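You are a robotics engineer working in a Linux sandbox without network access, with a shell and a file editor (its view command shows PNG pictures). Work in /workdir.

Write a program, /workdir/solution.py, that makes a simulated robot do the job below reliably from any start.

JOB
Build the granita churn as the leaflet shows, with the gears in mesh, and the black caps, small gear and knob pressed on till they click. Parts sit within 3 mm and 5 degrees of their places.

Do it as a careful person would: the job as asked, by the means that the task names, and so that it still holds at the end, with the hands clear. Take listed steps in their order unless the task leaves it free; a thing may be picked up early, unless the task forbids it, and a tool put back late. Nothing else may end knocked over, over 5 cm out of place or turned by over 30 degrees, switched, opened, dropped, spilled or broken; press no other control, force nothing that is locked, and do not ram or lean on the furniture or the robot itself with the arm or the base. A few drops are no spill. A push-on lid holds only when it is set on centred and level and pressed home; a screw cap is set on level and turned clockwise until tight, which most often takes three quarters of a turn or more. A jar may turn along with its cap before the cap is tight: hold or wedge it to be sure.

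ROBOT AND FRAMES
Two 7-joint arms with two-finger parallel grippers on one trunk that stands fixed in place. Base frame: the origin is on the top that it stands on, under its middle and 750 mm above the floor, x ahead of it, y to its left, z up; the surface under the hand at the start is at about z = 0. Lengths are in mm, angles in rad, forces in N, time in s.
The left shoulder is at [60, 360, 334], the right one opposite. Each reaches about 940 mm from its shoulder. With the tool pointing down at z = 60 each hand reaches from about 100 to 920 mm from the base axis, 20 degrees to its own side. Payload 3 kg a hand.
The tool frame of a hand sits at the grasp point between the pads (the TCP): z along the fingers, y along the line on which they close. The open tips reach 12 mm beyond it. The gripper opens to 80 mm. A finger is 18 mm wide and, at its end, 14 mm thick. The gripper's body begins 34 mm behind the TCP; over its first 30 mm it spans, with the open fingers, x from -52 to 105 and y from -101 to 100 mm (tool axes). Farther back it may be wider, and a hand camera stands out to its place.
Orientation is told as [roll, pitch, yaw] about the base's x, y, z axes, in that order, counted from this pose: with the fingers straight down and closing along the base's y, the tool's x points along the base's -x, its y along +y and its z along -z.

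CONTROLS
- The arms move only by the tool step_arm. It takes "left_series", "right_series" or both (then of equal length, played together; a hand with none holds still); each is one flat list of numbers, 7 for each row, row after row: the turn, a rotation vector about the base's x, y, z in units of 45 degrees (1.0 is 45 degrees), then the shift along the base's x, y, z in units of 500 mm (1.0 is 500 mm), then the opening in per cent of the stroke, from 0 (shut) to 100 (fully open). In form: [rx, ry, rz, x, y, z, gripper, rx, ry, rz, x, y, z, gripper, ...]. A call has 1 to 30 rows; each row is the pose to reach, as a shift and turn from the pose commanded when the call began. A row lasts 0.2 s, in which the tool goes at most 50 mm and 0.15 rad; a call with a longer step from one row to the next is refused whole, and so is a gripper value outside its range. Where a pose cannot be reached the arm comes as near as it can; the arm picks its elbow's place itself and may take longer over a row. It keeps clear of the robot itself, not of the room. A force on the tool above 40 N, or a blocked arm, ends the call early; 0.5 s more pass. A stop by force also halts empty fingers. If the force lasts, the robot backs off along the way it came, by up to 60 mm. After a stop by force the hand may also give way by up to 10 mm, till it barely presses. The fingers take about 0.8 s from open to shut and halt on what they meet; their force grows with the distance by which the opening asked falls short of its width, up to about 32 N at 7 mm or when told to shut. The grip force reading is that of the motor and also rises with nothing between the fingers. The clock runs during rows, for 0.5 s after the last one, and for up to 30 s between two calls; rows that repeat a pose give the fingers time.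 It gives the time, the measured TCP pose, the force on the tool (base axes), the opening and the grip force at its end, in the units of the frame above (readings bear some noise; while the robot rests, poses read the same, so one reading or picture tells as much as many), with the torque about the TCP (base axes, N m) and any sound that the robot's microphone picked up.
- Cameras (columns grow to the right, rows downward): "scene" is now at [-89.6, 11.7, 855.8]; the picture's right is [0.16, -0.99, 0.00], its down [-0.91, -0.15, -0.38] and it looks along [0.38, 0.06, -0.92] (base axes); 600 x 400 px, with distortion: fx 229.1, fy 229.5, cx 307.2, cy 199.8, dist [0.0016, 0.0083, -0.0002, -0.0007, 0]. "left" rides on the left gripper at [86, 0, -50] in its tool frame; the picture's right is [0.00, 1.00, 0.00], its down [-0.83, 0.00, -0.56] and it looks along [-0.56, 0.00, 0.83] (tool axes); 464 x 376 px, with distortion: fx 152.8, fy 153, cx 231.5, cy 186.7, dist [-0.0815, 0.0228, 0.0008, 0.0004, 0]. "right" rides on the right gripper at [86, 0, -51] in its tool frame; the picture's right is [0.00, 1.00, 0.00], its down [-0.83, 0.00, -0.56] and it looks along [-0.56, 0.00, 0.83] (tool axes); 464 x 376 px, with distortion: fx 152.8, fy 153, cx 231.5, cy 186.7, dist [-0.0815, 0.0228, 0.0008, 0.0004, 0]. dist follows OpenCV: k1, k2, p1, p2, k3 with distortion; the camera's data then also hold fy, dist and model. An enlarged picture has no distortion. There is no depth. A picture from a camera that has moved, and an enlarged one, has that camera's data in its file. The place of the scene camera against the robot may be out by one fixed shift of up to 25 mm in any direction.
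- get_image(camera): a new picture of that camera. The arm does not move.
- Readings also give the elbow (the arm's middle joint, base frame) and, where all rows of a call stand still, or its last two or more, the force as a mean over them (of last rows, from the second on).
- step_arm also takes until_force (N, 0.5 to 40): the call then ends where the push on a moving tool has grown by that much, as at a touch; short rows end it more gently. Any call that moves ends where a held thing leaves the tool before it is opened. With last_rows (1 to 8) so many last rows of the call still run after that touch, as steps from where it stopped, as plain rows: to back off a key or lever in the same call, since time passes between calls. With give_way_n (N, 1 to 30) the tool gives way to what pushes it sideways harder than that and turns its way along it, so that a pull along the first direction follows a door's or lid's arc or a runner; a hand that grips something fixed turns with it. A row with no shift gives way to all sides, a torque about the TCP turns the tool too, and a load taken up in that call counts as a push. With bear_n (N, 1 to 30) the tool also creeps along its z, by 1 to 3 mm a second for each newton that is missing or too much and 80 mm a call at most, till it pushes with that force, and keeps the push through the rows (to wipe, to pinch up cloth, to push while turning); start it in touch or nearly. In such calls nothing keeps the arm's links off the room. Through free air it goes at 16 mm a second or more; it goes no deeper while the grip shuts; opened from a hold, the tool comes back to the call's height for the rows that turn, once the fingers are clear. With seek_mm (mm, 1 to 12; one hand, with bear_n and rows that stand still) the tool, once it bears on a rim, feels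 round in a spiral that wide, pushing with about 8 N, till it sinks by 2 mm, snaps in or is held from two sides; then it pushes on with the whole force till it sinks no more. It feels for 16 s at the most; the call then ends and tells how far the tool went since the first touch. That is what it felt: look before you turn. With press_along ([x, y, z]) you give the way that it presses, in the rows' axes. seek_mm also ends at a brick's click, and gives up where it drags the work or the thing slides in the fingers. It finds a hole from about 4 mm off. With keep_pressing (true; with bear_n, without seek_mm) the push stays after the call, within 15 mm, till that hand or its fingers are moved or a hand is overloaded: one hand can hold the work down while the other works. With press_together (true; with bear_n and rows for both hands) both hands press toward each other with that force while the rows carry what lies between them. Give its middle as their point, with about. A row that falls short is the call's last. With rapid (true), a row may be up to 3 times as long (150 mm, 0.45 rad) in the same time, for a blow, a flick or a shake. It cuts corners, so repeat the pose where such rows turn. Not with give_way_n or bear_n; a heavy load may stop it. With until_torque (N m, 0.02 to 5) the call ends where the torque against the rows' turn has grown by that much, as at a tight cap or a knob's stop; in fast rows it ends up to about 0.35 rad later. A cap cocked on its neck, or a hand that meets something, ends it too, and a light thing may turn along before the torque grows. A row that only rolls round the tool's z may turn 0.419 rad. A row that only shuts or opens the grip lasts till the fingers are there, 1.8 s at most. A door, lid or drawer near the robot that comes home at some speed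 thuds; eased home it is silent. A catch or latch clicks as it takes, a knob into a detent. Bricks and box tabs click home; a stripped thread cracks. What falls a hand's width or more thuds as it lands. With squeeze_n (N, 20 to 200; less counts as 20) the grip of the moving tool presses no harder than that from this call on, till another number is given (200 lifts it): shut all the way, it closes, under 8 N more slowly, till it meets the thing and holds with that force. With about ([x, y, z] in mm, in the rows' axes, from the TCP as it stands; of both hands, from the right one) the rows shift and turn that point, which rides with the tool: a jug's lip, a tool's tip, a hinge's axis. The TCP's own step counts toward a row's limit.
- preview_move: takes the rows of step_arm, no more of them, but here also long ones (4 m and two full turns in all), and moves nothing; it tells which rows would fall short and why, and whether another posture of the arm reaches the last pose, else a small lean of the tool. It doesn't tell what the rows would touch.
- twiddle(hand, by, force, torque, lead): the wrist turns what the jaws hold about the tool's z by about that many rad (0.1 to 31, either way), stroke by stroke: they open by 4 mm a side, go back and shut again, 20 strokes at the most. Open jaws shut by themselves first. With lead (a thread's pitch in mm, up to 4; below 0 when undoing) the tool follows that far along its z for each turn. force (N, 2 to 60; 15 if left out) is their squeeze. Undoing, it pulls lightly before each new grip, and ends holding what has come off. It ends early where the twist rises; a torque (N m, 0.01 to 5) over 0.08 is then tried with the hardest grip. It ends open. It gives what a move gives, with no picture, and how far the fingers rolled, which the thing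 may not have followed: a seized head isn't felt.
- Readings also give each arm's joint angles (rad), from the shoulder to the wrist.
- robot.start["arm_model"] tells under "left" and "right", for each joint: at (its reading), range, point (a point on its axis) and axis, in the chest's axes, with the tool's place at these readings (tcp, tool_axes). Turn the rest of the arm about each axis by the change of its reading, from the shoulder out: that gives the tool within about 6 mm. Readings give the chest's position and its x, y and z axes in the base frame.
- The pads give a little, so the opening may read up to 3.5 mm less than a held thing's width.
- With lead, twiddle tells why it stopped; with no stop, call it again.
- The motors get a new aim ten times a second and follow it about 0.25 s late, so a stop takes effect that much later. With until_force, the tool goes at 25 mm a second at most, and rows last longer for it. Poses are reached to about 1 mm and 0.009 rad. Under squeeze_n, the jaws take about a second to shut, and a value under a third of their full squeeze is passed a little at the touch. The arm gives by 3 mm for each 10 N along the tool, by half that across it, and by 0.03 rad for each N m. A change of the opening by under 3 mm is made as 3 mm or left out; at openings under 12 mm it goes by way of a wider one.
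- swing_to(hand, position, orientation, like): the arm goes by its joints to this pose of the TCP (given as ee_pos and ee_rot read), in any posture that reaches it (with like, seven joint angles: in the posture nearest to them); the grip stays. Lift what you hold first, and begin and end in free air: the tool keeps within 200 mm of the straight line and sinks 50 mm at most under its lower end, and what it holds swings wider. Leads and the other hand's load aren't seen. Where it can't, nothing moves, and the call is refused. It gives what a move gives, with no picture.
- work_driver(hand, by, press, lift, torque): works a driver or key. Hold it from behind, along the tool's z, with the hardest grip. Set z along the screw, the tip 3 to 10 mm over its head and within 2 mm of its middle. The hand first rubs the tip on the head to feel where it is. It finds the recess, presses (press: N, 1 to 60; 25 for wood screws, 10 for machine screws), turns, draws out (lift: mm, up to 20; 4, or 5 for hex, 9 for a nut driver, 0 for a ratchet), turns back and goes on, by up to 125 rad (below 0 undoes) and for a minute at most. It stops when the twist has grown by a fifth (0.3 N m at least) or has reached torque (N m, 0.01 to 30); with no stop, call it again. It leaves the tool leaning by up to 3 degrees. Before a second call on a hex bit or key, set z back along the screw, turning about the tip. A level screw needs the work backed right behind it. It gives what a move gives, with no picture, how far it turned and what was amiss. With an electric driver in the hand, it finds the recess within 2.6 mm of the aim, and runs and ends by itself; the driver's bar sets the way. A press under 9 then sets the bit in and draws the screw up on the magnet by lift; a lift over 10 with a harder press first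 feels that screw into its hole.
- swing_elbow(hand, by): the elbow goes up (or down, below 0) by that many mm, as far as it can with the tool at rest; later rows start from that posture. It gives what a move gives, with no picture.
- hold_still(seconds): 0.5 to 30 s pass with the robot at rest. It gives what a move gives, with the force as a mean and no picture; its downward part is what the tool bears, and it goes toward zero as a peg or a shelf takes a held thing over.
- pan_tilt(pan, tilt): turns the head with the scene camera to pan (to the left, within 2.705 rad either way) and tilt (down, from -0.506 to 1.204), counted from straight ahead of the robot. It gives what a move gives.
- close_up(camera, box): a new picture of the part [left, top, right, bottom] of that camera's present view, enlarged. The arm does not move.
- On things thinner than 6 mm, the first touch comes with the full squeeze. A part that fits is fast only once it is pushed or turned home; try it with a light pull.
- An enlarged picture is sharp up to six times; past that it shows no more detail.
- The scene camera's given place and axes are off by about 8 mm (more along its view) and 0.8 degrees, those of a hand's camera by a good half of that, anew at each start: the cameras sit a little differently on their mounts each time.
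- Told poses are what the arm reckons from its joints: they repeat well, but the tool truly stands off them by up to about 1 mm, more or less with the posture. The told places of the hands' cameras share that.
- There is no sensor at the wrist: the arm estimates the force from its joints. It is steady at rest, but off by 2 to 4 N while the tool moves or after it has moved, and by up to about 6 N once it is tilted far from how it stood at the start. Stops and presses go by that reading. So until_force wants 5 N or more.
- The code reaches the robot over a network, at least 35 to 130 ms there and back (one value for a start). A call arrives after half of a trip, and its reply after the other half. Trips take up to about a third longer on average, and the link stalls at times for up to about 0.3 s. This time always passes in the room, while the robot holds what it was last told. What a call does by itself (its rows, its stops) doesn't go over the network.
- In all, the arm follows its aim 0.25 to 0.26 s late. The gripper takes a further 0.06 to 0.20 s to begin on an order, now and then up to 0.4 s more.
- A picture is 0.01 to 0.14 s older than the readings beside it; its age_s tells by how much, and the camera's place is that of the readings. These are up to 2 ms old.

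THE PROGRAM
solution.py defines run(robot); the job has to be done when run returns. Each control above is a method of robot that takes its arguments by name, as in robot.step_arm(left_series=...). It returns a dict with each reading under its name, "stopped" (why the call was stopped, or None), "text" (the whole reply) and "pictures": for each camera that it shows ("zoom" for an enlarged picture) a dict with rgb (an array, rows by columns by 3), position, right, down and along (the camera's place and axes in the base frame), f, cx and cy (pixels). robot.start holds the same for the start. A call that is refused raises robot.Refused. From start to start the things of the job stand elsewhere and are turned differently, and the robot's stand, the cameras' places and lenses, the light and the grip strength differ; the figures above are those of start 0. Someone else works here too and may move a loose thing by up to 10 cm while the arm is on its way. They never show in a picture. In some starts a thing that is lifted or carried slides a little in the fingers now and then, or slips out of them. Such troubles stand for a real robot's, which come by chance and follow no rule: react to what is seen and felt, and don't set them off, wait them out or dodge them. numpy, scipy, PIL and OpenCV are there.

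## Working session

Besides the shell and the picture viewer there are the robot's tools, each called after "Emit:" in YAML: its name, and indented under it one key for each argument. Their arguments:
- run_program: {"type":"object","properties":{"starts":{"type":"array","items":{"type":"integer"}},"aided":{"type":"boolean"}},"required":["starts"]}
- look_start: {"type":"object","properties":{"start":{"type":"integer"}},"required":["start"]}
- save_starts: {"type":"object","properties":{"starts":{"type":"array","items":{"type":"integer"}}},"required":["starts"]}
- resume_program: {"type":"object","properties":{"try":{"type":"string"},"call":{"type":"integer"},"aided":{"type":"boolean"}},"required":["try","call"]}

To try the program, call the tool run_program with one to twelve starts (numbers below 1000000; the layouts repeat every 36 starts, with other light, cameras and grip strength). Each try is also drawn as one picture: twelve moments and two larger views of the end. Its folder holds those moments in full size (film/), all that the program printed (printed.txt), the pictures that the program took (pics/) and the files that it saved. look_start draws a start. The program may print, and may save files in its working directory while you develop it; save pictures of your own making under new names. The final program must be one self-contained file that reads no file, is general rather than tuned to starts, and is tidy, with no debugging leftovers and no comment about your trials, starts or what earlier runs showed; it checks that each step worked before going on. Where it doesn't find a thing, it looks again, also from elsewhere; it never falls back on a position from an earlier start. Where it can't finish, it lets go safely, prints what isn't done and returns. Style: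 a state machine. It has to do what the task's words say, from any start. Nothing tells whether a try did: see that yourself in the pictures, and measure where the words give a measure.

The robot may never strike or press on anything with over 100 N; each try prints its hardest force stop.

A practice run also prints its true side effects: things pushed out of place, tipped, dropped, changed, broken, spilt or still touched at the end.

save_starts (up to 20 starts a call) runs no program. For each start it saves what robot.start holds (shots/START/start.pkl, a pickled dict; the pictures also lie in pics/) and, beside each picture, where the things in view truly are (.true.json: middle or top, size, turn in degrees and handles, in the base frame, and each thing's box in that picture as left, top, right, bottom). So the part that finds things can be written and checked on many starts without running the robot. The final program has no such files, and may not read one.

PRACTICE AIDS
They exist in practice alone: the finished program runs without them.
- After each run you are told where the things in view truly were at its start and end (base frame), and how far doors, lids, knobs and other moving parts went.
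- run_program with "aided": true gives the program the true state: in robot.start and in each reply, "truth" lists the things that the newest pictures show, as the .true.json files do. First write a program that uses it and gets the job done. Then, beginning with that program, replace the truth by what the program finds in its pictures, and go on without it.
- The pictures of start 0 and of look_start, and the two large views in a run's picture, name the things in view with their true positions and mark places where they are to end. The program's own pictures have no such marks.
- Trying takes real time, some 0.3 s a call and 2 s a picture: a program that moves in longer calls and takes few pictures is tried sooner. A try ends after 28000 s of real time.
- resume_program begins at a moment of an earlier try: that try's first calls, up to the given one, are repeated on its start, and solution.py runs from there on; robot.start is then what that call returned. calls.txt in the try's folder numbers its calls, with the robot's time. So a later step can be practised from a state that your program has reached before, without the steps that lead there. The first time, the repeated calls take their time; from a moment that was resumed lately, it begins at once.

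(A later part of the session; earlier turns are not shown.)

```bash
cd /workdir && cat src/i_churn.py
```

```text
# ---------------------------------------------------------------- the state machine

STATIONS = {'right': [(240, -880), (420, -770), (240, -660), (420, -550), (240, -440), (420, -330), (240, -220),
                      (420, -110), (190, -50)],
            'left': [(190, 130), (420, 110), (270, 250), (420, 330), (240, 440)]}
SURVEY_HEIGHT, BELOW_FINGERS = 400.0, (100, 0, 364, 214)
PARKED = {'right': tool_at(280, -560, 600), 'left': tool_at(260, 490, 620)}
FOUND = 0.45
IN_HAND = (1.5, 0.5, 1.5, 0.02, 0.04, 0.01)

Plan = collections.namedtuple('Plan', 'cost part hand grasp part_pose fetch bring target')


class Churn:
    """Each state is a method that does its share of the job and returns the next state."""

    def __init__(self, robot):
        self.robot = robot
        self.hands = [Hand(robot, name) for name in ('right', 'left')]
        self.trunk = trunk_shape([hand.arm.shoulder for hand in self.hands])
        self.parks = {}
        self.stand, self.parts, self.built = None, [], []
        self.part = self.plan = None
        self.setbacks, self.barred, self.retreat = 0, [], []
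        unexplored = BENCH[::8, ::8].reshape(-1, 2)
        self.clutter = as_balls(np.c_[unexplored, np.where(unexplored[:, 0] > 400, 250, 150)], 12.0)
        self.walls = np.array([740.0, 700.0])

    def run(self):
        state = self.rise
        while state:
            try:
                state = state()
            except (Trouble, self.robot.Refused) as trouble:
                print(f'{state.__name__}: {trouble}')
                self.setbacks, self.trouble = self.setbacks + 1, trouble
                state = None if state == self.give_up else self.recover if self.setbacks < 12 else self.give_up

    # ------------------------------------------------------------ helpers: moving about

    @property
    def step(self):
        return STEPS[len(self.built)]

    def other(self, hand):
        return self.hands[hand is self.hands[0]]

    def room(self, hand, without=None, parked=True):
        """What a hand must keep clear of, with the other arm parked or where it is."""
        other = self.other(hand)
        parts = [part for part in self.parts if part is not without and part.holder not in self.hands]
        points = np.vstack([hand.arm.fence, other.arm.fence] + [part.skin for part in parts])
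        links = np.vstack([other.arm.column, other.arm.balls(self.parks[other.name] if parked else other.joints)])
        return Room(np.vstack([self.clutter, as_balls(points, 0.0)]), self.walls, self.trunk,
                    np.vstack([MAST_BALLS, links + (0, 0, 0, 18)]))

    def go(self, hand, posture):
        """Takes a hand to a posture, once the other arm is out of the way."""
        self.park(self.other(hand))
        hand.travel(posture, self.room(hand))

    def go_to(self, hand, way):
        """Takes a hand to the top of a way, and asks the robot whether it would follow it down."""
        try:
            self.go(hand, way.posture)
            if not hand.can_follow(way.poses[1:]):
                raise NoWay(f'the {hand.name} arm cannot reach down as planned')
        except NoWay:
            self.barred.append((hand.name, way.poses[-1]))
            raise

    def park(self, hand):
        if norm(origin(hand.pose) - origin(PARKED[hand.name])) > 20:
            hand.travel(self.parks[hand.name], self.room(hand, parked=False))

    def visit(self, hand, poses, count):
        """Takes the hand to as many of the poses as it can reach, up to `count`; yields at each."""
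        room = self.room(hand)
        for pose in poses:
            found = room.around_hand(pose, hand.gap) > 15 and room.best_posture(hand.arm, [pose], 3.0)
            if found and count > 0:
                try:
                    self.go(hand, found[1])
                except NoWay:
                    continue
                count -= 1
                yield pose

    # ------------------------------------------------------------ helpers: looking

    def screened(self, views, part):
        """The views, with the hand and all the other parts as what may hide `part`."""
        for view in views:
            view.blockers[1:] = [(other.shape, other.pose) for other in self.parts if other is not part
                                 and norm(origin(other.pose) - origin(part.pose)) < 250]
        return views

    def look(self, hand, part, margin):
        return self.screened([hand.look_at(part.skin[::20], margin)], part)[0]

    def sight_loose(self, hand, part, span):
        """Takes a close look at a part on the bench and updates its pose; tells whether it is there."""
        spot, mark = settle(part.rest, part.spot, [self.look(hand, part, span + 6)], span)
        if mark > FOUND:
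            part.lay(part.rest, spot)
        return mark > FOUND

    def sight_stand(self, views):
        """Updates the stand's pose, and so those of the parts in it."""
        stand, views = self.stand, self.screened(views, self.stand)
        for span in (3, 10, 30):
            pose = stand.pose if span == 3 else search(stand.shape, stand.pose, views, (span, span, 0, 0, 0, span / 120))
            pose, support = fit(stand.shape, pose, views, (span, span, 0.3, 0, 0, span / 120))
            if support > 0.62:
                stand.local = pose
                return
        raise Trouble('the stand is not where it was')

    def fit_load(self, view, part, freedom, wide=False):
        """The pose of a held part in the tool's frame, as the view shows it, and its support."""
        shape, tool = part.shape.moved(part.local), view.tool
        if wide:
            tool = search(shape, tool, [view], freedom)
        tool, support = fit(shape, tool, [view], freedom, (10, 6, 4, 3, 2, 2))
        return inverse(view.tool) @ tool @ part.local, support

    def sight_load(self, hand, part):
        """Follows a held part that may have slid in the fingers."""
        if hand.gap < self.plan.grasp.width - 5:
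            raise Lost(f'the {part.kind.name} has left the fingers')
        view = self.look(hand, part, 8)
        seen, support = self.fit_load(view, part, IN_HAND)
        if support < 0.8 * self.clarity:
            seen, support = max((seen, support), self.fit_load(view, part, (8, 0, 8, 0, 0.15, 0), True),
                                key=lambda each: each[1])
        if support < 0.6 * self.clarity:
            raise Trouble(f'the {part.kind.name} does not show in the fingers')
        part.local = seen @ self.bias

    # ------------------------------------------------------------ helpers: planning

    def seat(self):
        """The pose that the present step's part is to have."""
        step = self.step
        base = next((part.local for part in self.built if part.kind is step.base), np.eye(4))
        return self.stand.pose @ standing(*carry(base, (*step.at, 0))[:2], step.z, step.yaw)

    def seat_turns(self):
        """The (cost, turn) pairs with which the present step's part may sit on its seat."""
        if self.step.kind is not LARGE_GEAR:
            return [(0.0, yaw) for yaw in spins(self.step.kind.period)]
        small, seat = self.built[-1].pose, self.seat()
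        across = np.arctan2(*(origin(seat) - origin(small))[1::-1])
        meshing = across - CRANK_TO_TOOTH - (yaw_of(small) + PI / 12 - across) / 2
        first = wrap(meshing - yaw_of(seat), PI / 12)
        return [(0.0 if yaw == 0 else 1.5, first + yaw) for yaw in spins(PI / 12)]

    def seats(self):
        return [(cost, self.seat() @ turn(Z * yaw)) for cost, yaw in self.seat_turns()]

    def free_spots(self, part):
        """Places on the bench, with much room around them, at which a part may be put down."""
        grid = np.array([(x, y, 30) for x in range(240, 500, 15) for y in range(-420, 300, 15)], float)
        room = np.minimum(self.room(self.hands[0], without=part).around_points(grid) - part.rest.radius, 90)
        room[norm(grid[:, :2] - origin(part.pose)[:2]) < 30] -= 50
        room -= norm(grid[:, :2] - (330, origin(self.stand.pose)[1])) / 20
        spots = []
        while len(spots) < 4 and room.max() > 5:
            spots.append(shift(*grid[room.argmax(), :2]))
            room[norm(grid - grid[room.argmax()]) < 70] = 0
        return spots

    def stopovers(self, part):
        """The (cost, pose) pairs in which a part may be put down so that it can then be built in."""
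        rest, kept, targets = part.kind.rests[0], (part.rest, part.holder, part.local), []
        for spot in self.free_spots(part):
            for yaw in np.arange(0, rest.period - 0.01, PI / 4) if rest.alike > 1 else [0.0]:
                part.lay(rest, spot @ turn(Z * yaw))
                onward = self.best_plan(part, self.seats(), 6.0)
                if onward:
                    turns = spins(rest.period if rest.alike > 1 else 0)
                    targets += [(onward.cost / 3, part.spot @ turn(Z * each) @ rest.pose) for each in turns]
            if len(targets) > 8:
                break
        part.rest, part.holder, part.local = kept
        return targets

    def allowed(self, hand, ends):
        """The (cost, tool pose) pairs, with no end of cost for those at which this hand has failed."""
        barred = [pose for name, pose in self.barred if name == hand.name]
        return [(np.inf if any(norm(origin(end) - origin(pose)) < 6 and norm(rotvec_between(end, pose)) < 0.12
                               for pose in barred) else cost, end) for cost, end in ends]

    def best_plan(self, part, targets, bound):
        """The cheapest way to take a part from the bench to one of the `targets` (cost, pose)."""
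        rooms = {hand: self.room(hand, without=part) for hand in self.hands if hand.aimed}
        room, best = next(iter(rooms.values())), None
        poses = [part.spot @ turn(Z * yaw) @ part.rest.pose for yaw in spins(part.rest.period)]
        for grasp in part.rest.grasps:
            if grasp.cost + 0.3 >= bound:
                break
            gap, hold = opening_for(grasp), inverse(part.rest.pose) @ grasp.pose
            picks = priced(room, [(grasp.cost, pose) for pose in poses], hold, gap)
            if min(cost for cost, _ in picks) >= bound:
                continue
            places = priced(room, targets, hold, grasp.width + RELEASE)
            load = carry(inverse(hold), part.shape.skin[::8])
            for hand in rooms:
                change = 0.3 if self.plan and hand is not self.plan.hand else 0.0
                left = bound - change - min(cost for cost, _ in places)
                fetch = best_way(rooms[hand], hand.arm, self.allowed(hand, picks), gap, load, left)
                bring = fetch and best_way(rooms[hand], hand.arm, self.allowed(hand, places), gap, load,
                                           bound - change - fetch.cost, self.clear_height(targets))
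                if bring:
                    bound = change + fetch.cost + bring.cost
                    best = Plan(bound, part, hand, grasp, poses[fetch.end], fetch, bring, targets[bring.end][1])
        return best

    @staticmethod
    def clear_height(targets):
        """How high over these targets a part is brought: over a seat, it is above the posts."""
        return 130 if on_bench(targets[0][1]) else max(70, 205 - targets[0][1][2, 3])

    def adopt(self, plan):
        self.part, self.plan = plan.part, plan
        self.aim = inverse(self.seat()) @ plan.target

    # ------------------------------------------------------------ states: getting to know the bench

    def rise(self):
        for hand in self.hands:
            hand.move(raised(hand.pose, max(0, SURVEY_HEIGHT - hand.pose[2, 3])))
            free = Room(self.clutter, self.walls, self.trunk, MAST_BALLS)
            self.parks[hand.name] = free.best_posture(hand.arm, [PARKED[hand.name]])[1]
        return self.survey

    def survey(self):
        self.close_views, self.wide_views = [], []
        for hand in self.hands:
            stations = [tool_at(x, y, SURVEY_HEIGHT) for x, y in STATIONS[hand.name]]
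            views = []
            for _ in self.visit(hand, stations, len(stations)):
                views.append(hand.look(BELOW_FINGERS))
                self.wide_views.append(hand.look_wide())
            hand.wood = np.median([view.wood for view in views if view.colours], 0)
            self.close_views += views
        self.walls = bench_limits(self.wide_views) - 5
        return self.find_stand

    def find_stand(self):
        found = candidates(STAND, self.close_views, 0)
        if not found or found[0][0] < FOUND:
            raise Trouble('the stand is not to be seen')
        self.stand = Part(STAND, *found[0][1:])
        self.parts = [self.stand]
        return self.calibrate

    def calibrate(self):
        """Finds how each camera truly sits on its hand, from views all round the stand."""
        stand, seen = self.stand, []
        x, y, _ = origin(stand.pose)
        for hand in reversed(self.hands):
            ahead = np.arctan2(y - hand.arm.shoulder[1], x - hand.arm.shoulder[0])
            poses = [standing(x, y, z, ahead + hand.arm.side * heading) @ tool_at(forward, 0, 0, 0, lean)
                     for heading, z, forward, lean in ((-1.6, 290, 10, 0), (-0.6, 330, 130, 0.3), (0.3, 300, -110, -0.4),
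                                                       (1.3, 290, 10, 0), (2.6, 290, 10, 0), (0, 340, -250, -0.6),
                                                       (0, 400, 0, 0), (0.4, 420, -330, -0.6))]
            views = [self.look(hand, stand, 15) for _ in self.visit(hand, poses, 5)]
            for offset in np.vstack([0 * X, 4 * np.eye(3), -4 * np.eye(3)]) if len(views) > 1 else []:
                for view in views:
                    view.pose = view.told @ shift(*offset)
                pose, support = fit(stand.shape, stand.pose, views, (8, 8, 1, 0, 0, 0.05), (20, 14, 10, 7, 5, 3, 2, 2),
                                    (8, 8, 8, 0.02, 0.02, 0.02))
                if support > 0.75:
                    hand.correction, hand.aimed = inverse(views[0].told) @ views[0].pose, True
                    stand.local, seen = pose, seen + views
                    break
        if not seen:
            raise Trouble('the cameras could not be calibrated on the stand')
        for view in self.close_views + self.wide_views:
            view.pose = view.told @ view.hand.correction
        vote = badge_side(stand.pose, seen + self.close_views)
        if abs(vote) < 0.1:
            raise Trouble('the badge on the stand is not to be seen')
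        stand.local = stand.pose @ turn(Z * PI * (vote < 0))
        return self.map_bench

    def map_bench(self):
        for kind in (PACK, CAN, PADDLE, LID, BRIDGE, LARGE_GEAR, CAP, SMALL_GEAR, KNOB):
            self.detect(kind, self.close_views)
        self.clutter = clutter(obstacle_points(self.wide_views), self.parts)
        return self.choose

    def detect(self, kind, views):
        """Adds the parts of a kind that are still missing, as far as the views show them."""
        missing = sum(step.kind is kind for step in STEPS) - sum(part.kind is kind for part in self.parts)
        for mark, rest, spot in candidates(kind, views, missing):
            part = Part(kind, rest, spot)
            if missing and mark > FOUND and not any(overlap(other, part) for other in self.parts):
                self.parts.append(part)
                missing -= 1

    # ------------------------------------------------------------ states: fetching a part

    def choose(self):
        """Picks the next part and a plan for it: straight to its seat if that is easy, else by way of a free spot."""
        if len(self.built) == len(STEPS):
            return self.finish
        loose = [part for part in self.parts if part.kind is self.step.kind and part.holder is None]
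        if not loose:
            return self.seek
        best = None
        for part in loose:
            best = self.best_plan(part, self.seats(), best.cost if best else 9.0) or best
        for part in loose if not best or best.cost > 6.0 else []:
            targets = self.stopovers(part)
            best = targets and self.best_plan(part, targets, best.cost - 1.0 if best else 14.0) or best
        if not best:
            raise Trouble(f'there is no way to take the {self.step.kind.name}')
        self.adopt(best)
        best.part.local = best.part_pose
        return self.approach

    def approach(self):
        part, plan, hand = self.part, self.plan, self.plan.hand
        self.go_to(hand, plan.fetch)
        hand.grip(Hand.STROKE)
        if not self.sight_loose(hand, part, 8):
            raise Lost(f'the {part.kind.name} is not where it was')
        shifted = norm(part.skin - carry(plan.part_pose, part.shape.skin)).max()
        return self.choose if shifted > 4 else self.grasp

    def grasp(self):
        part, plan, hand = self.part, self.plan, self.plan.hand
        hand.grip(opening_for(plan.grasp))
        self.retreat = plan.fetch.poses[:1]
        hand.move(raised(part.spot @ plan.grasp.pose, NEAR))
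        self.retreat = plan.fetch.poses[1::-1]
        if not self.sight_loose(hand, part, 2):
            raise Lost(f'the {part.kind.name} is not where it was')
        pose = part.spot @ plan.grasp.pose
        hand.move(raised(pose, 5), pace=6, until_force=8)
        hand.move(pose, pace=3)
        hand.grip(0)
        if abs(hand.gap - plan.grasp.width) > 2.5:
            raise Lost(f'the fingers did not close on the {part.kind.name} as they should')
        view = self.look(hand, part, 8)
        x, _, z = carry(inverse(view.tool), origin(pose))
        part.holder = hand
        part.local = shift(x, 0, z) @ turn(Y * (rotvec_between(view.tool, pose) @ pose[:3, 1])) @ inverse(pose) @ part.local
        seen, self.clarity = self.fit_load(view, part, IN_HAND)
        self.bias = inverse(seen) @ part.local
        hand.load = as_balls(thinned(carry(part.local, part.shape.skin), 20), 12.0)
        return self.carry

    def carry(self):
        part, plan, hand = self.part, self.plan, self.plan.hand
        self.back_off(hand)
        self.sight_load(hand, part)
        self.go_to(hand, plan.bring)
        self.retreat = plan.bring.poses[:1]
        return self.set_down if on_bench(plan.target) else self.insert

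    def route(self):
        """Plans anew for a part that is in the hand: to its seat or, after repeated trouble, to a free spot."""
        part, plan, hand = self.part, self.plan, self.plan.hand
        room, load = self.room(hand), carry(part.local, part.shape.skin[::8])
        for offer in ([self.seats] if self.setbacks % 3 else []) + [lambda: self.stopovers(part)]:
            targets = offer()
            places = self.allowed(hand, priced(room, targets, inverse(part.local), plan.grasp.width + RELEASE))
            bring = targets and best_way(room, hand.arm, places, hand.gap, load, 9.0, self.clear_height(targets))
            if bring:
                self.adopt(plan._replace(bring=bring, target=targets[bring.end][1]))
                return self.carry
        raise Trouble(f'there is nowhere to take the {part.kind.name}')

    def set_down(self):
        part, plan, hand = self.part, self.plan, self.plan.hand
        self.sight_load(hand, part)
        pose = plan.target @ inverse(part.local)
        hand.move(raised(pose, NEAR))
        hand.move(raised(pose, 5), pace=6, until_force=8)
        hand.slide(-Z * 9, pace=1.2, until_force=5)
        rest = part.kind.rests[0]
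        part.lay(rest, plan.target @ inverse(rest.pose))
        self.let_go(hand)
        return self.choose

    def let_go(self, hand):
        hand.grip(self.plan.grasp.width + RELEASE)
        hand.load = np.zeros((0, 4))
        self.back_off(hand)

    def back_off(self, hand):
        """Takes the hand straight up, and from there back to where it came down from."""
        while self.retreat:
            pose = self.retreat[0]
            if pose[2, 3] > hand.pose[2, 3] + 5:
                hand.slide(Z * min(NEAR, pose[2, 3] - hand.pose[2, 3]), pace=12)
                hand.move(pose, pace=25)
            self.retreat = self.retreat[1:]

    # ------------------------------------------------------------ states: building it in

    def height(self):
        return self.part.pose[2, 3] - self.seat()[2, 3]

    def insert(self):
        """Brings the part over its seat, looking at both on the way down."""
        part, step, hand = self.part, self.step, self.plan.hand
        for height in (step.lead + 14, step.lead + 2.5):
            self.sight_load(hand, part)
            self.sight_stand([self.look(hand, self.stand, 10)])
            over = raised(self.seat() @ self.aim, height) @ inverse(part.local)
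            hand.align(over, carry(part.local, part.shape.skin[::10]))
        self.clicks = hand.clicks
        return self.lower

    def lower(self):
        """Lowers the part till it bears, and feels for the way on wherever it catches."""
        part, hand = self.part, self.plan.hand
        for _ in range(3):
            if hand.slide(-Z * 12, pace=1.5, until_force=7) and self.height() > 6:
                hand.slide(-Z * (self.height() - 3), pace=4, until_force=7)
            if self.height() < 4.5:
                return self.press
            hand.rows(np.zeros((3, 6)), bear_n=12, seek_mm=3, press_along=[0, 0, -1])
        raise Trouble(f'the {part.kind.name} did not go in')

    def press(self):
        step, hand = self.step, self.plan.hand
        hand.slide(-Z * (self.height() + 3 + 0.4 * step.push), pace=1.2, until_force=step.push)
        return self.release

    def release(self):
        self.part.attach(self.stand, self.seat() @ self.aim)
        self.let_go(self.plan.hand)
        return self.check

    def check(self):
        part, hand = self.part, self.plan.hand
        hand.grip(Hand.STROKE)
        x, y, _ = origin(part.pose)
        heading = yaw_of(hand.pose @ POINTING_DOWN)
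        poses = [tool_at(x, y, 260, heading + turned) for turned in (0, 1.2, -1.2, 2.4, -2.4)]
        views, closer = [], []
        for _ in self.visit(hand, poses, 2):
            views.append(self.look(hand, self.stand, 10))
            closer.append(self.look(hand, part, 12))
        self.sight_stand(views)
        freedom = (2, 2, 4, 0, 0, 0.05 * bool(part.kind.period))
        pose, support = fit(part.shape, part.pose, self.screened(closer, part), freedom)
        part.attach(self.stand, pose)
        self.built.append(part)
        self.setbacks = 0
        return self.choose

    # ------------------------------------------------------------ states: trouble and the end

    def recover(self):
        """Gets the hand back into free air and decides where to take up the job again."""
        if not self.plan:
            return self.give_up
        part, hand = self.part, self.plan.hand
        if part.holder is hand and hand.gap > self.plan.grasp.width - 4:
            self.back_off(hand)
            return self.route
        self.let_go(hand)
        if isinstance(self.trouble, Lost) or part.holder is hand:
            return self.give_up
        return self.choose

    def seek(self):
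        return self.give_up

    def give_up(self):
        print('Not done:', ', '.join(step.kind.name for step in STEPS[len(self.built):]))

    def finish(self):
        for hand in self.hands:
            self.park(hand)
        print('The churn is built.')


def run(robot):
    Churn(robot).run()
```

```bash
cd /workdir && cat src/d_fit.py src/h_survey.py
```

```text
# ---------------------------------------------------------------- pictures and the edge fitter

def camera_pose(picture):
    pose = np.eye(4)
    axes = np.stack([picture['right'], picture['down'], picture['along']], 1)
    pose[:3, :3] = Rotation.from_matrix(axes).as_matrix()
    pose[:3, 3] = picture['position']
    return pose


def sample(image, pixels):
    """The image's values at (column, row) positions of any array shape."""
    flat = np.asarray(pixels, np.float32).reshape(-1, 2)
    padded = np.zeros((-(-len(flat) // 512) * 512, 2), np.float32)
    padded[:len(flat)] = flat
    values = cv2.remap(image, padded.reshape(-1, 512, 2), None, cv2.INTER_LINEAR,
                       borderMode=cv2.BORDER_REPLICATE)
    return values.reshape((-1,) + image.shape[2:])[:len(flat)].reshape(np.shape(pixels)[:-1] + image.shape[2:])


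def tones_of(rgb, floor):
    """Lightness and two colour differences, all as logarithms so that shade hardly alters the colour."""
    red, green, blue = np.moveaxis(np.log(rgb.astype(np.float32) + floor), 2, 0)
    return np.dstack([(red + green + blue) / 3, 1.2 * (red - green), 0.6 * (red + green) - 1.2 * blue])


def wood_tone(tones, guess=(0.24, 0.5), spread=0.3):
    """The median tone of the pixels whose colour is near the guess; None if there are few."""
    pixels = tones[::4, ::4].reshape(-1, 3)
    for width in (spread, 0.1):
        near = pixels[norm(pixels[:, 1:] - guess) < width]
        if len(near) < 0.04 * len(pixels):
            return None
        tone = np.median(near, 0)
        guess = tone[1:]
    return tone


def window(values, limits, soft):
    return np.clip(np.minimum(values - limits[0], limits[1] - values) / soft + 0.5, 0, 1)


class View:
    """A picture without distortion, with its camera's pose and the (shape, pose) pairs in its way."""

    def __init__(self, picture, pose, blockers=(), wood=None):
        self.rgb, self.f = np.ascontiguousarray(picture['rgb']), picture['f']
        self.centre = np.array([picture['cx'], picture['cy']], float)
        self.pose, self.blockers = pose, list(blockers)
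        self.size = np.array(self.rgb.shape[1::-1])
        if picture.get('dist') is not None:
            given = np.array([[self.f, 0, self.centre[0]], [0, picture['fy'], self.centre[1]], [0, 0, 1]])
            self.rgb = cv2.undistort(self.rgb, given, np.asarray(picture['dist'], float), None, self.matrix())
        self.tones, self.wood = tones_of(self.rgb, 20), wood
        self.blurs, self.likenesses = {}, {}

    def colours(self):
        """Hue and saturation, with the wood as white balance, and lightness against the wood nearby."""
        tones = tones_of(cv2.GaussianBlur(self.rgb.astype(np.float32), (0, 0), 0.8), 8)
        wood = wood_tone(tones) if self.wood is None else wood_tone(tones, self.wood[1:], 0.12)
        if wood is not None:
            self.wood = wood
        elif self.wood is None:
            self.wood = np.array([np.median(tones[..., 0]), 0.24, 0.5])
        light, a, b = np.moveaxis(tones - self.wood.astype(np.float32), 2, 0)
        wooden = (np.hypot(a, b) < 0.12).astype(np.float32)
        nearby = cv2.blur(light * wooden, (61, 61)) / (cv2.blur(wooden, (61, 61)) + 0.03)
        return np.degrees(np.arctan2(b + 0.52, a + 0.26)) % 360, np.hypot(a + 0.26, b + 0.52), light - nearby

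    def open(self):
        """Which pixels show the room, and not a blocker or the picture's blank rim."""
        pixels = np.stack(np.meshgrid(*[np.arange(1.5, extent, 4) for extent in self.size]), -1)
        shown = self.shows(origin(self.pose) + 200 * self.rays(pixels.reshape(-1, 2)), 4.0).reshape(pixels.shape[:2])
        shown = np.kron(shown, np.ones((4, 4), bool))[:self.size[1], :self.size[0]]
        return shown & ndimage.binary_erosion(self.rgb.any(2), iterations=2)

    def likeness(self, paint):
        """0 to 1 for each pixel: how much it looks like the paint."""
        if paint not in self.likenesses:
            shares = [window(*each) for each in zip(self.colours, paint, (8, 0.14, 0.25))]
            self.likenesses[paint] = np.prod(shares, 0).astype(np.float32)
        return self.likenesses[paint]

    def matrix(self):
        return np.array([[self.f, 0, self.centre[0]], [0, self.f, self.centre[1]], [0, 0, 1]])

    def project(self, points):
        local = (np.asarray(points, float) - self.pose[:3, 3]) @ self.pose[:3, :3]
        return self.centre + self.f * local[..., :2] / np.maximum(local[..., 2:], 1.0)

    def contains(self, pixels, border=3):
        return ((pixels >= border) & (pixels <= self.size - 1 - border)).all(-1)

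    def rays(self, pixels):
        flat = (np.asarray(pixels, float) - self.centre) / self.f
        return np.concatenate([flat, np.ones_like(flat[..., :1])], -1) @ self.pose[:3, :3].T

    def on_level(self, pixels, z):
        """Where the pixels' rays meet the level z."""
        rays = self.rays(pixels)
        return origin(self.pose) + rays * (z - self.pose[2, 3]) / np.minimum(rays[..., 2:], -1e-3)

    def pixel_size(self, point):
        return max((point - origin(self.pose)) @ self.pose[:3, 2], 20.0) / self.f

    def blurred(self, sigma):
        sigma = round(sigma, 1)
        if sigma not in self.blurs:
            self.blurs[sigma] = cv2.GaussianBlur(self.tones, (0, 0), sigma)
        return self.blurs[sigma]

    def shows(self, points, margin=1.5):
        """Which points (base frame) lie in the picture with no blocker before them."""
        shown = self.contains(self.project(points))
        for shape, pose in self.blockers:
            back = inverse(pose)
            shown[shown] = ~shape.hides(carry(back, points[shown]), carry(back, origin(self.pose)), margin)
        return shown


def edge_normals(shape, pose, view, points, directions):
    """The edges' normals in the picture, and the change of tone to be expected along each."""
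    pixels = view.project(carry(pose, points))
    normals = unit(view.project(carry(pose, points + 0.1 * directions)) - pixels)[:, ::-1] * (1, -1)
    if shape.paint.tint is None:
        return normals, np.zeros((len(points), 3))
    back, step = inverse(pose), np.clip(0.7 / view.pixel_size(origin(pose)), 1, 4) * normals
    sides = carry(back, origin(view.pose) + view.rays(np.vstack([pixels + step, pixels - step])))
    ahead, behind = shape.shows_paint(sides, carry(back, origin(view.pose))).reshape(2, -1).astype(float)
    return normals, np.outer(ahead - behind, unit(np.array(shape.paint.tint, float)))


def visible_edges(shape, pose, view, spacing=5.0):
    """The shape's edge points (own frame) that the view should show, with what edge_normals() tells."""
    eye = carry(inverse(pose), origin(view.pose))
    points, directions = shape.edges(eye, spacing * view.pixel_size(origin(pose)))
    keep = view.shows(carry(pose, points))
    keep[keep] = ~shape.hides(points[keep], eye)
    if not keep.any():
        return points[keep], np.zeros((0, 2)), np.zeros((0, 3))
    return (points[keep], *edge_normals(shape, pose, view, points[keep], directions[keep]))


def edge_strength(change, expected):
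    """0 to 1: how much a change of tone looks like an edge; one of the wrong sense counts little."""
    size = norm(change)
    sense = (change * expected).sum(-1) / np.maximum(size, 1e-6)
    return size / (size + 0.05) * np.clip(0.8 + 2 * sense, 0.1, 1)


def nearest_edges(view, pixels, normals, expected, reach):
    """For each pixel, the offset along its normal to the likeliest edge, and that edge's strength."""
    blur = max(0.7, reach / 6)
    offsets = np.arange(-reach - blur, reach + 1.2 * blur, blur / 2)
    lines = pixels[:, None] + offsets[:, None] * normals[:, None]
    along = normals[:, None, ::-1] * (1, -1)
    profile = np.mean([sample(view.blurred(blur), lines + side * along) for side in (-1.5, 0, 1.5)], 0)
    change = profile[:, 2:] - profile[:, :-2]
    slope = norm(change)
    before, here, after = slope[:, :-2], slope[:, 1:-1], slope[:, 2:]
    places = offsets[2:-2] + blur / 4 * (after - before) / np.maximum(2 * here - before - after, 1e-9)
    peaks = (here > before) & (here >= after) & (here > 0.01)
    strength = peaks * edge_strength(change[:, 1:-1], expected[:, None])
    best = (strength * np.exp(-np.minimum((1.5 * places / reach) ** 2, 20))).argmax(1)
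    rows = np.arange(len(pixels))
    return places[rows, best] * (strength[rows, best] > 0), strength[rows, best]


def best_step(shape, pose, views, steps, blur):
    """The pose after the one of `steps` (as for nudged) that lays its edges best on the views'."""
    steps = np.asarray(steps, float)
    turns = Rotation.from_rotvec(steps[:, 3:]).as_matrix()
    score = np.zeros(len(steps))
    for view in views:
        points, normals, expected = visible_edges(shape, pose, view, 4.0)
        every = slice(None, None, len(points) // 160 + 1)
        points, normals, expected = points[every], normals[every], expected[every]
        if len(points):
            pixels = view.project(carry(pose, points @ turns.transpose(0, 2, 1) + steps[:, None, :3]))
            image = view.blurred(blur)
            change = sample(image, pixels + normals * blur / 2) - sample(image, pixels - normals * blur / 2)
            score += (edge_strength(change, expected) * view.contains(pixels)).mean(1)
    return nudged(pose, steps[score.argmax()])


def search(shape, pose, views, span, pitch=3.0):
    """Tries all poses within `span` (as for nudged) of the given one, about `pitch` pixels apart."""
    size = np.mean([view.pixel_size(origin(pose)) for view in views])
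    extent = norm(shape.edges(Z * 1e3, 10.0)[0][:, :2]).max()
    scale = np.r_[np.ones(3), np.full(3, extent)] / size
    while np.prod(2 * np.ceil(span * scale / pitch) + 1) > 4000:
        pitch *= 1.15
    axes = [np.linspace(-out, out, 2 * int(np.ceil(out * each / pitch)) + 1) for out, each in zip(span, scale)]
    pose = best_step(shape, pose, views, list(itertools.product(*axes)), 0.6 * pitch)
    return search(shape, pose, views, (np.asarray(span) > 0) * pitch / scale) if pitch > 4.5 else pose


def pixel_slopes(view, pose, points, normals):
    """How far each edge point moves along its normal for a small nudge of the shape, and of the camera."""
    to_camera = inverse(view.pose) @ pose
    local = carry(to_camera, points)
    pull = view.f / local[:, 2:] * np.c_[normals, -(normals * local[:, :2]).sum(1) / local[:, 2]]
    own = pull @ to_camera[:3, :3]
    return np.hstack([own, np.cross(points, own), -pull, -np.cross(local, pull)])


def fit(shape, pose, views, freedom, reaches=(8, 5, 3, 2, 2), camera_freedom=np.zeros(6)):
    """Refines a pose on the views' edges; `freedom` is how far it may be out, as for nudged().

    With `camera_freedom` the views' own poses are refined too, all by the same nudge.
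    Returns the pose and the share of the shape's edges that the pictures bear out.
    """
    freedom = np.r_[freedom, camera_freedom].astype(float)
    free = np.flatnonzero(freedom)
    total, support = np.zeros(12), 0.0
    for reach in reaches:
        rows, misses, weights = [], [], []
        for view in views:
            points, normals, expected = visible_edges(shape, pose, view)
            if len(points):
                offsets, strength = nearest_edges(view, view.project(carry(pose, points)), normals, expected, reach)
                rows.append(pixel_slopes(view, pose, points, normals)[:, free])
                misses.append(offsets)
                weights.append(strength)
        if sum(map(len, misses)) < 12:
            return pose, 0.0
        rows, misses, weights = np.vstack(rows), np.concatenate(misses), np.concatenate(weights)
        prior = 4.0 / freedom[free] ** 2
        step = np.zeros(len(free))
        for width in reach * np.array([0.6, 0.4, 0.3, 0.25, 0.25]):
            trust = weights / (1 + ((misses - rows @ step) / width) ** 2) ** 2
            step = np.linalg.solve(rows.T * trust @ rows + np.diag(prior),
                                   rows.T * trust @ misses - prior * total[free])
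        support = np.mean((weights > 0.2) & (np.abs(misses - rows @ step) < 1.2))
        change = np.zeros(12)
        change[free] = step
        pose, total = nudged(pose, change[:6]), total + change
        for view in views:
            view.pose = nudged(view.pose, change[6:])
    return pose, float(support)


def evidence(shape, pose, view):
    """How far a view bears a pose out: by the edges, by the paint, and how much of the shape it shows."""
    points, normals, expected = visible_edges(shape, pose, view)
    if len(points) < 8:
        return 0.0, 0.0, 0.0
    offsets, strength = nearest_edges(view, view.project(carry(pose, points)), normals, expected, 3)
    support = np.mean((strength > 0.2) * np.clip(2 - np.abs(offsets) / 0.9, 0, 1))
    outline = view.project(carry(pose, shape.skin))
    low, high = outline.min(0), outline.max(0)
    pitch = (high - low).max() / 22
    pixels = np.stack(np.meshgrid(*[np.arange(a - 3 * pitch, b + 3 * pitch, pitch) for a, b in zip(low, high)]), -1)
    back, eye = inverse(pose), origin(view.pose)
    depth = view.pixel_size(carry(pose, shape.skin.mean(0))) * view.f
    sights = (eye + view.rays(pixels) * depth).reshape(-1, 3)
    inside = shape.shows_paint(carry(back, sights), carry(back, eye)).reshape(pixels.shape[:2])
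    around = ndimage.binary_dilation(inside, iterations=3) & ~ndimage.binary_dilation(inside)
    shown = view.shows(sights).reshape(inside.shape)
    like = sample(view.likeness(shape.paint), pixels)
    inner, outer = [like[mask & shown].sum() / max((mask & shown).sum(), 1) for mask in (inside, around)]
    return float(support), float(inner - 0.7 * outer), (inside & shown).sum() / max(inside.sum(), 1)


# ---------------------------------------------------------------- finding the parts on the bench

def paint_map(views, paint, level):
    """For each cell of the bench, the share of the views that show the paint at that height over it."""
    points = np.concatenate([BENCH, np.full(BENCH.shape[:2] + (1,), level)], -1)
    total, count = np.zeros((2,) + BENCH.shape[:2], np.float32)
    for view in views:
        pixels = view.project(points)
        seen = view.contains(pixels)
        total[seen] += sample(view.likeness(paint), pixels[seen])
        count += seen
    return total / (count + 0.5)


def proposals(rest, views, count):
    """The likeliest poses of a part, judged by its paint alone."""
    share = paint_map(views, rest.shape.paint, rest.level)
    yaws = np.arange(0, min(rest.alike, PI), 0.2 if rest.radius < 60 else 0.1) if rest.alike > 1 else [0.0]
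    scores = np.array([rest.response(share, yaw) for yaw in yaws])
    best, poses = scores.max(0), []
    while len(poses) < count and best.max() > 0.08:
        cell = np.unravel_index(best.argmax(), best.shape)
        poses.append(standing(*BENCH[cell], 0, yaws[scores[:, cell[0], cell[1]].argmax()]))
        best[norm(BENCH - BENCH[cell]) < np.clip(1.3 * rest.radius, 20, 42)] = 0
    return poses


def merit(shape, pose, views):
    """0 to 1: how well the two best views bear a pose out."""
    marks = sorted(support * np.sqrt(max(paint, 0)) * min(1.0, 1.5 * shown)
                   for support, paint, shown in (evidence(shape, pose, view) for view in views))
    return float(np.mean(marks[-2:])) if marks else 0.0


def settle(rest, spot, views, span=8.0):
    """Fits a part that lies on the bench within `span` of a spot; returns the true spot and its merit."""
    shape, middle = rest.shape, carry(spot, rest.shape.skin.mean(0))
    views = sorted((view for view in views if view.contains(view.project(middle), 8)),
                   key=lambda view: norm(origin(view.pose) - middle))[:4]
    if not views:
        return spot, 0.0
    freedom = np.array([span, span, 0, 0, 0, min(0.25, 1.2 * span / rest.radius) * (rest.alike > 1)])
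    spot = fit(shape, search(shape, spot, views, freedom), views, freedom, (4, 3, 2, 2))[0]
    if 0 < rest.alike < 1 and views[0].pixel_size(middle) < 0.8:
        freedom = np.array([1, 1, 0, 0, 0, rest.alike / 2])
        spot = fit(shape, search(shape, spot, views, freedom, 1.5), views, freedom, (3, 2, 2))[0]
    spots = [spot @ turn(Z * yaw) for yaw in np.arange(0.0, rest.period - 0.01, rest.alike)] if rest.period else [spot]
    if len(spots) == 2:
        spots[1] = fit(shape, spots[1], views, freedom, (5, 3, 2, 2))[0]
    merits = [merit(shape, each, views) for each in spots]
    return spots[np.argmax(merits)], max(merits)


def candidates(kind, views, count):
    """The (merit, rest, spot) at which a kind of part may lie, the best first."""
    found = [(mark, rest, spot) for rest in kind.rests
             for spot, mark in (settle(rest, guess, views) for guess in proposals(rest, views, count + 4))]
    return sorted(found, key=lambda each: -each[0])


def overlap(a, b):
    return a.shape.distance(carry(inverse(a.pose), b.skin)).min() < -2


def badge_side(pose, views):
    """Above 0 if the stand's yellow badge shows on the pose's -y side, below 0 if on the other; 0 if unseen."""
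    vote = 0.0
    for side, view in itertools.product((1, -1), views):
        points = carry(pose, [(x, -74 * side, 43 + z) for x in (-8, 0, 8) for z in (-8, 0, 8)])
        facing = unit(origin(view.pose) - points[4]) @ pose[:3, 1] * -side
        if facing > 0.15 and view.shows(points).all():
            yellow, teal = (sample(view.likeness(paint), view.project(points)).mean() for paint in (YELLOW, TEAL))
            vote += side * facing * (2 * yellow - teal)
    return vote


# ---------------------------------------------------------------- mapping everything else

def level_warp(view, z):
    """The homography from (x, y) at the height z to the view's pixels."""
    back = inverse(view.pose)
    return view.matrix() @ np.c_[back[:3, :2], back[:3, 2] * z + back[:3, 3]]


def raised_points(view, others):
    """Points that stand off the bench, found by sweeping a level upward till the views agree."""
    def plain(each):
        tones = each.blurred(0.6) - (each.wood[0], 0, 0)
        return np.where(each.open[..., None], tones, 9).astype(np.float32)

    levels, size = np.arange(0, 300, 4.0), tuple(view.size)
    own, theirs = plain(view), [plain(other) for other in others]
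    slopes = [cv2.blur(np.abs(cv2.Sobel(view.blurred(0.8), -1, *way)).sum(2), (5, 5)) for way in ((1, 0), (0, 1))]
    rows, columns = np.nonzero((np.minimum(*slopes) > 0.12) & (view.likeness(WOOD) < 0.5)
                               & ndimage.binary_erosion(view.open, iterations=3))
    costs = []
    for z in levels:
        back, each = np.linalg.inv(level_warp(view, z)), []
        for other, tones in zip(others, theirs):
            warped = cv2.warpPerspective(tones, level_warp(other, z) @ back, size,
                                         flags=cv2.INTER_LINEAR | cv2.WARP_INVERSE_MAP, borderValue=(9, 9, 9))
            change = np.minimum(cv2.transform(cv2.absdiff(warped, own), np.ones((1, 3))), 0.5)
            each.append(cv2.blur(change, (7, 7))[rows, columns])
        costs.append(np.sort(each, 0)[:2].mean(0))
    costs = np.array(costs)
    height, least = levels[costs.argmin(0)], costs.min(0)
    rival = np.where(np.abs(levels[:, None] - height) > 15, costs, 1).min(0)
    sure = (least < 0.2) & (least < 0.75 * rival) & (height > 10) & (height < levels[-1])
    return view.on_level(np.c_[columns, rows][sure], height[sure, None])


def obstacle_points(views):
    """Points on whatever stands on the bench; each is borne out by two views."""
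    clouds = []
    for view in views:
        others = sorted(views, key=lambda other: norm(origin(other.pose) - origin(view.pose)))[1:5]
        clouds.append(thinned(raised_points(view, others), 5.0))
    points = np.vstack(clouds)
    votes = sum(cKDTree(cloud).query_ball_point(points, 10.0, return_length=True) >= 3 for cloud in clouds if len(cloud))
    return thinned(points[votes >= 2], 6.0)


def bench_limits(views):
    """How far the bench was seen to reach ahead and to the left; walls may begin there."""
    wooden = ndimage.binary_opening(paint_map(views, WOOD, 0) > 0.4, iterations=5)
    labels = ndimage.label(wooden)[0]
    return BENCH[labels == np.bincount(labels[wooden]).argmax()].max(0)


def clutter(points, parts):
    """Balls on the things that are not parts of the kit.

    The cameras miss thin upright pieces, so a low thing of some size is taken to be as tall as the can.
    """
    for part in parts:
        sides = ConvexHull(part.skin[:, :2]).equations
        points = points[(points[:, :2] @ sides[:, :2].T + sides[:, 2]).max(1) > 14]
    cells = np.round((points[:, :2] - BENCH[0, 0]) / 8).astype(int)
    keep = ((cells >= 0) & (cells < 250)).all(1)
    heights = np.zeros((250, 250))
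    np.maximum.at(heights, tuple(cells[keep].T), points[keep, 2])
    labels, count = ndimage.label(ndimage.binary_dilation(heights > 0))
    balls = [np.zeros((0, 3))]
    for label in range(1, count + 1):
        footprint = ndimage.binary_erosion(ndimage.binary_fill_holes(labels == label))
        tall = np.percentile(heights[footprint], 90) > 150
        for cell in np.argwhere(footprint) if footprint.sum() >= 12 else []:
            top = heights[tuple(cell)] if tall else max(heights[tuple(cell)], 100)
            balls.append([(*(BENCH[0, 0] + 8 * cell), z) for z in np.arange(top, 0, -10)[:3 if tall else None]])
    return as_balls(np.vstack([each for each in balls if len(each)] or balls), 6.0)
```

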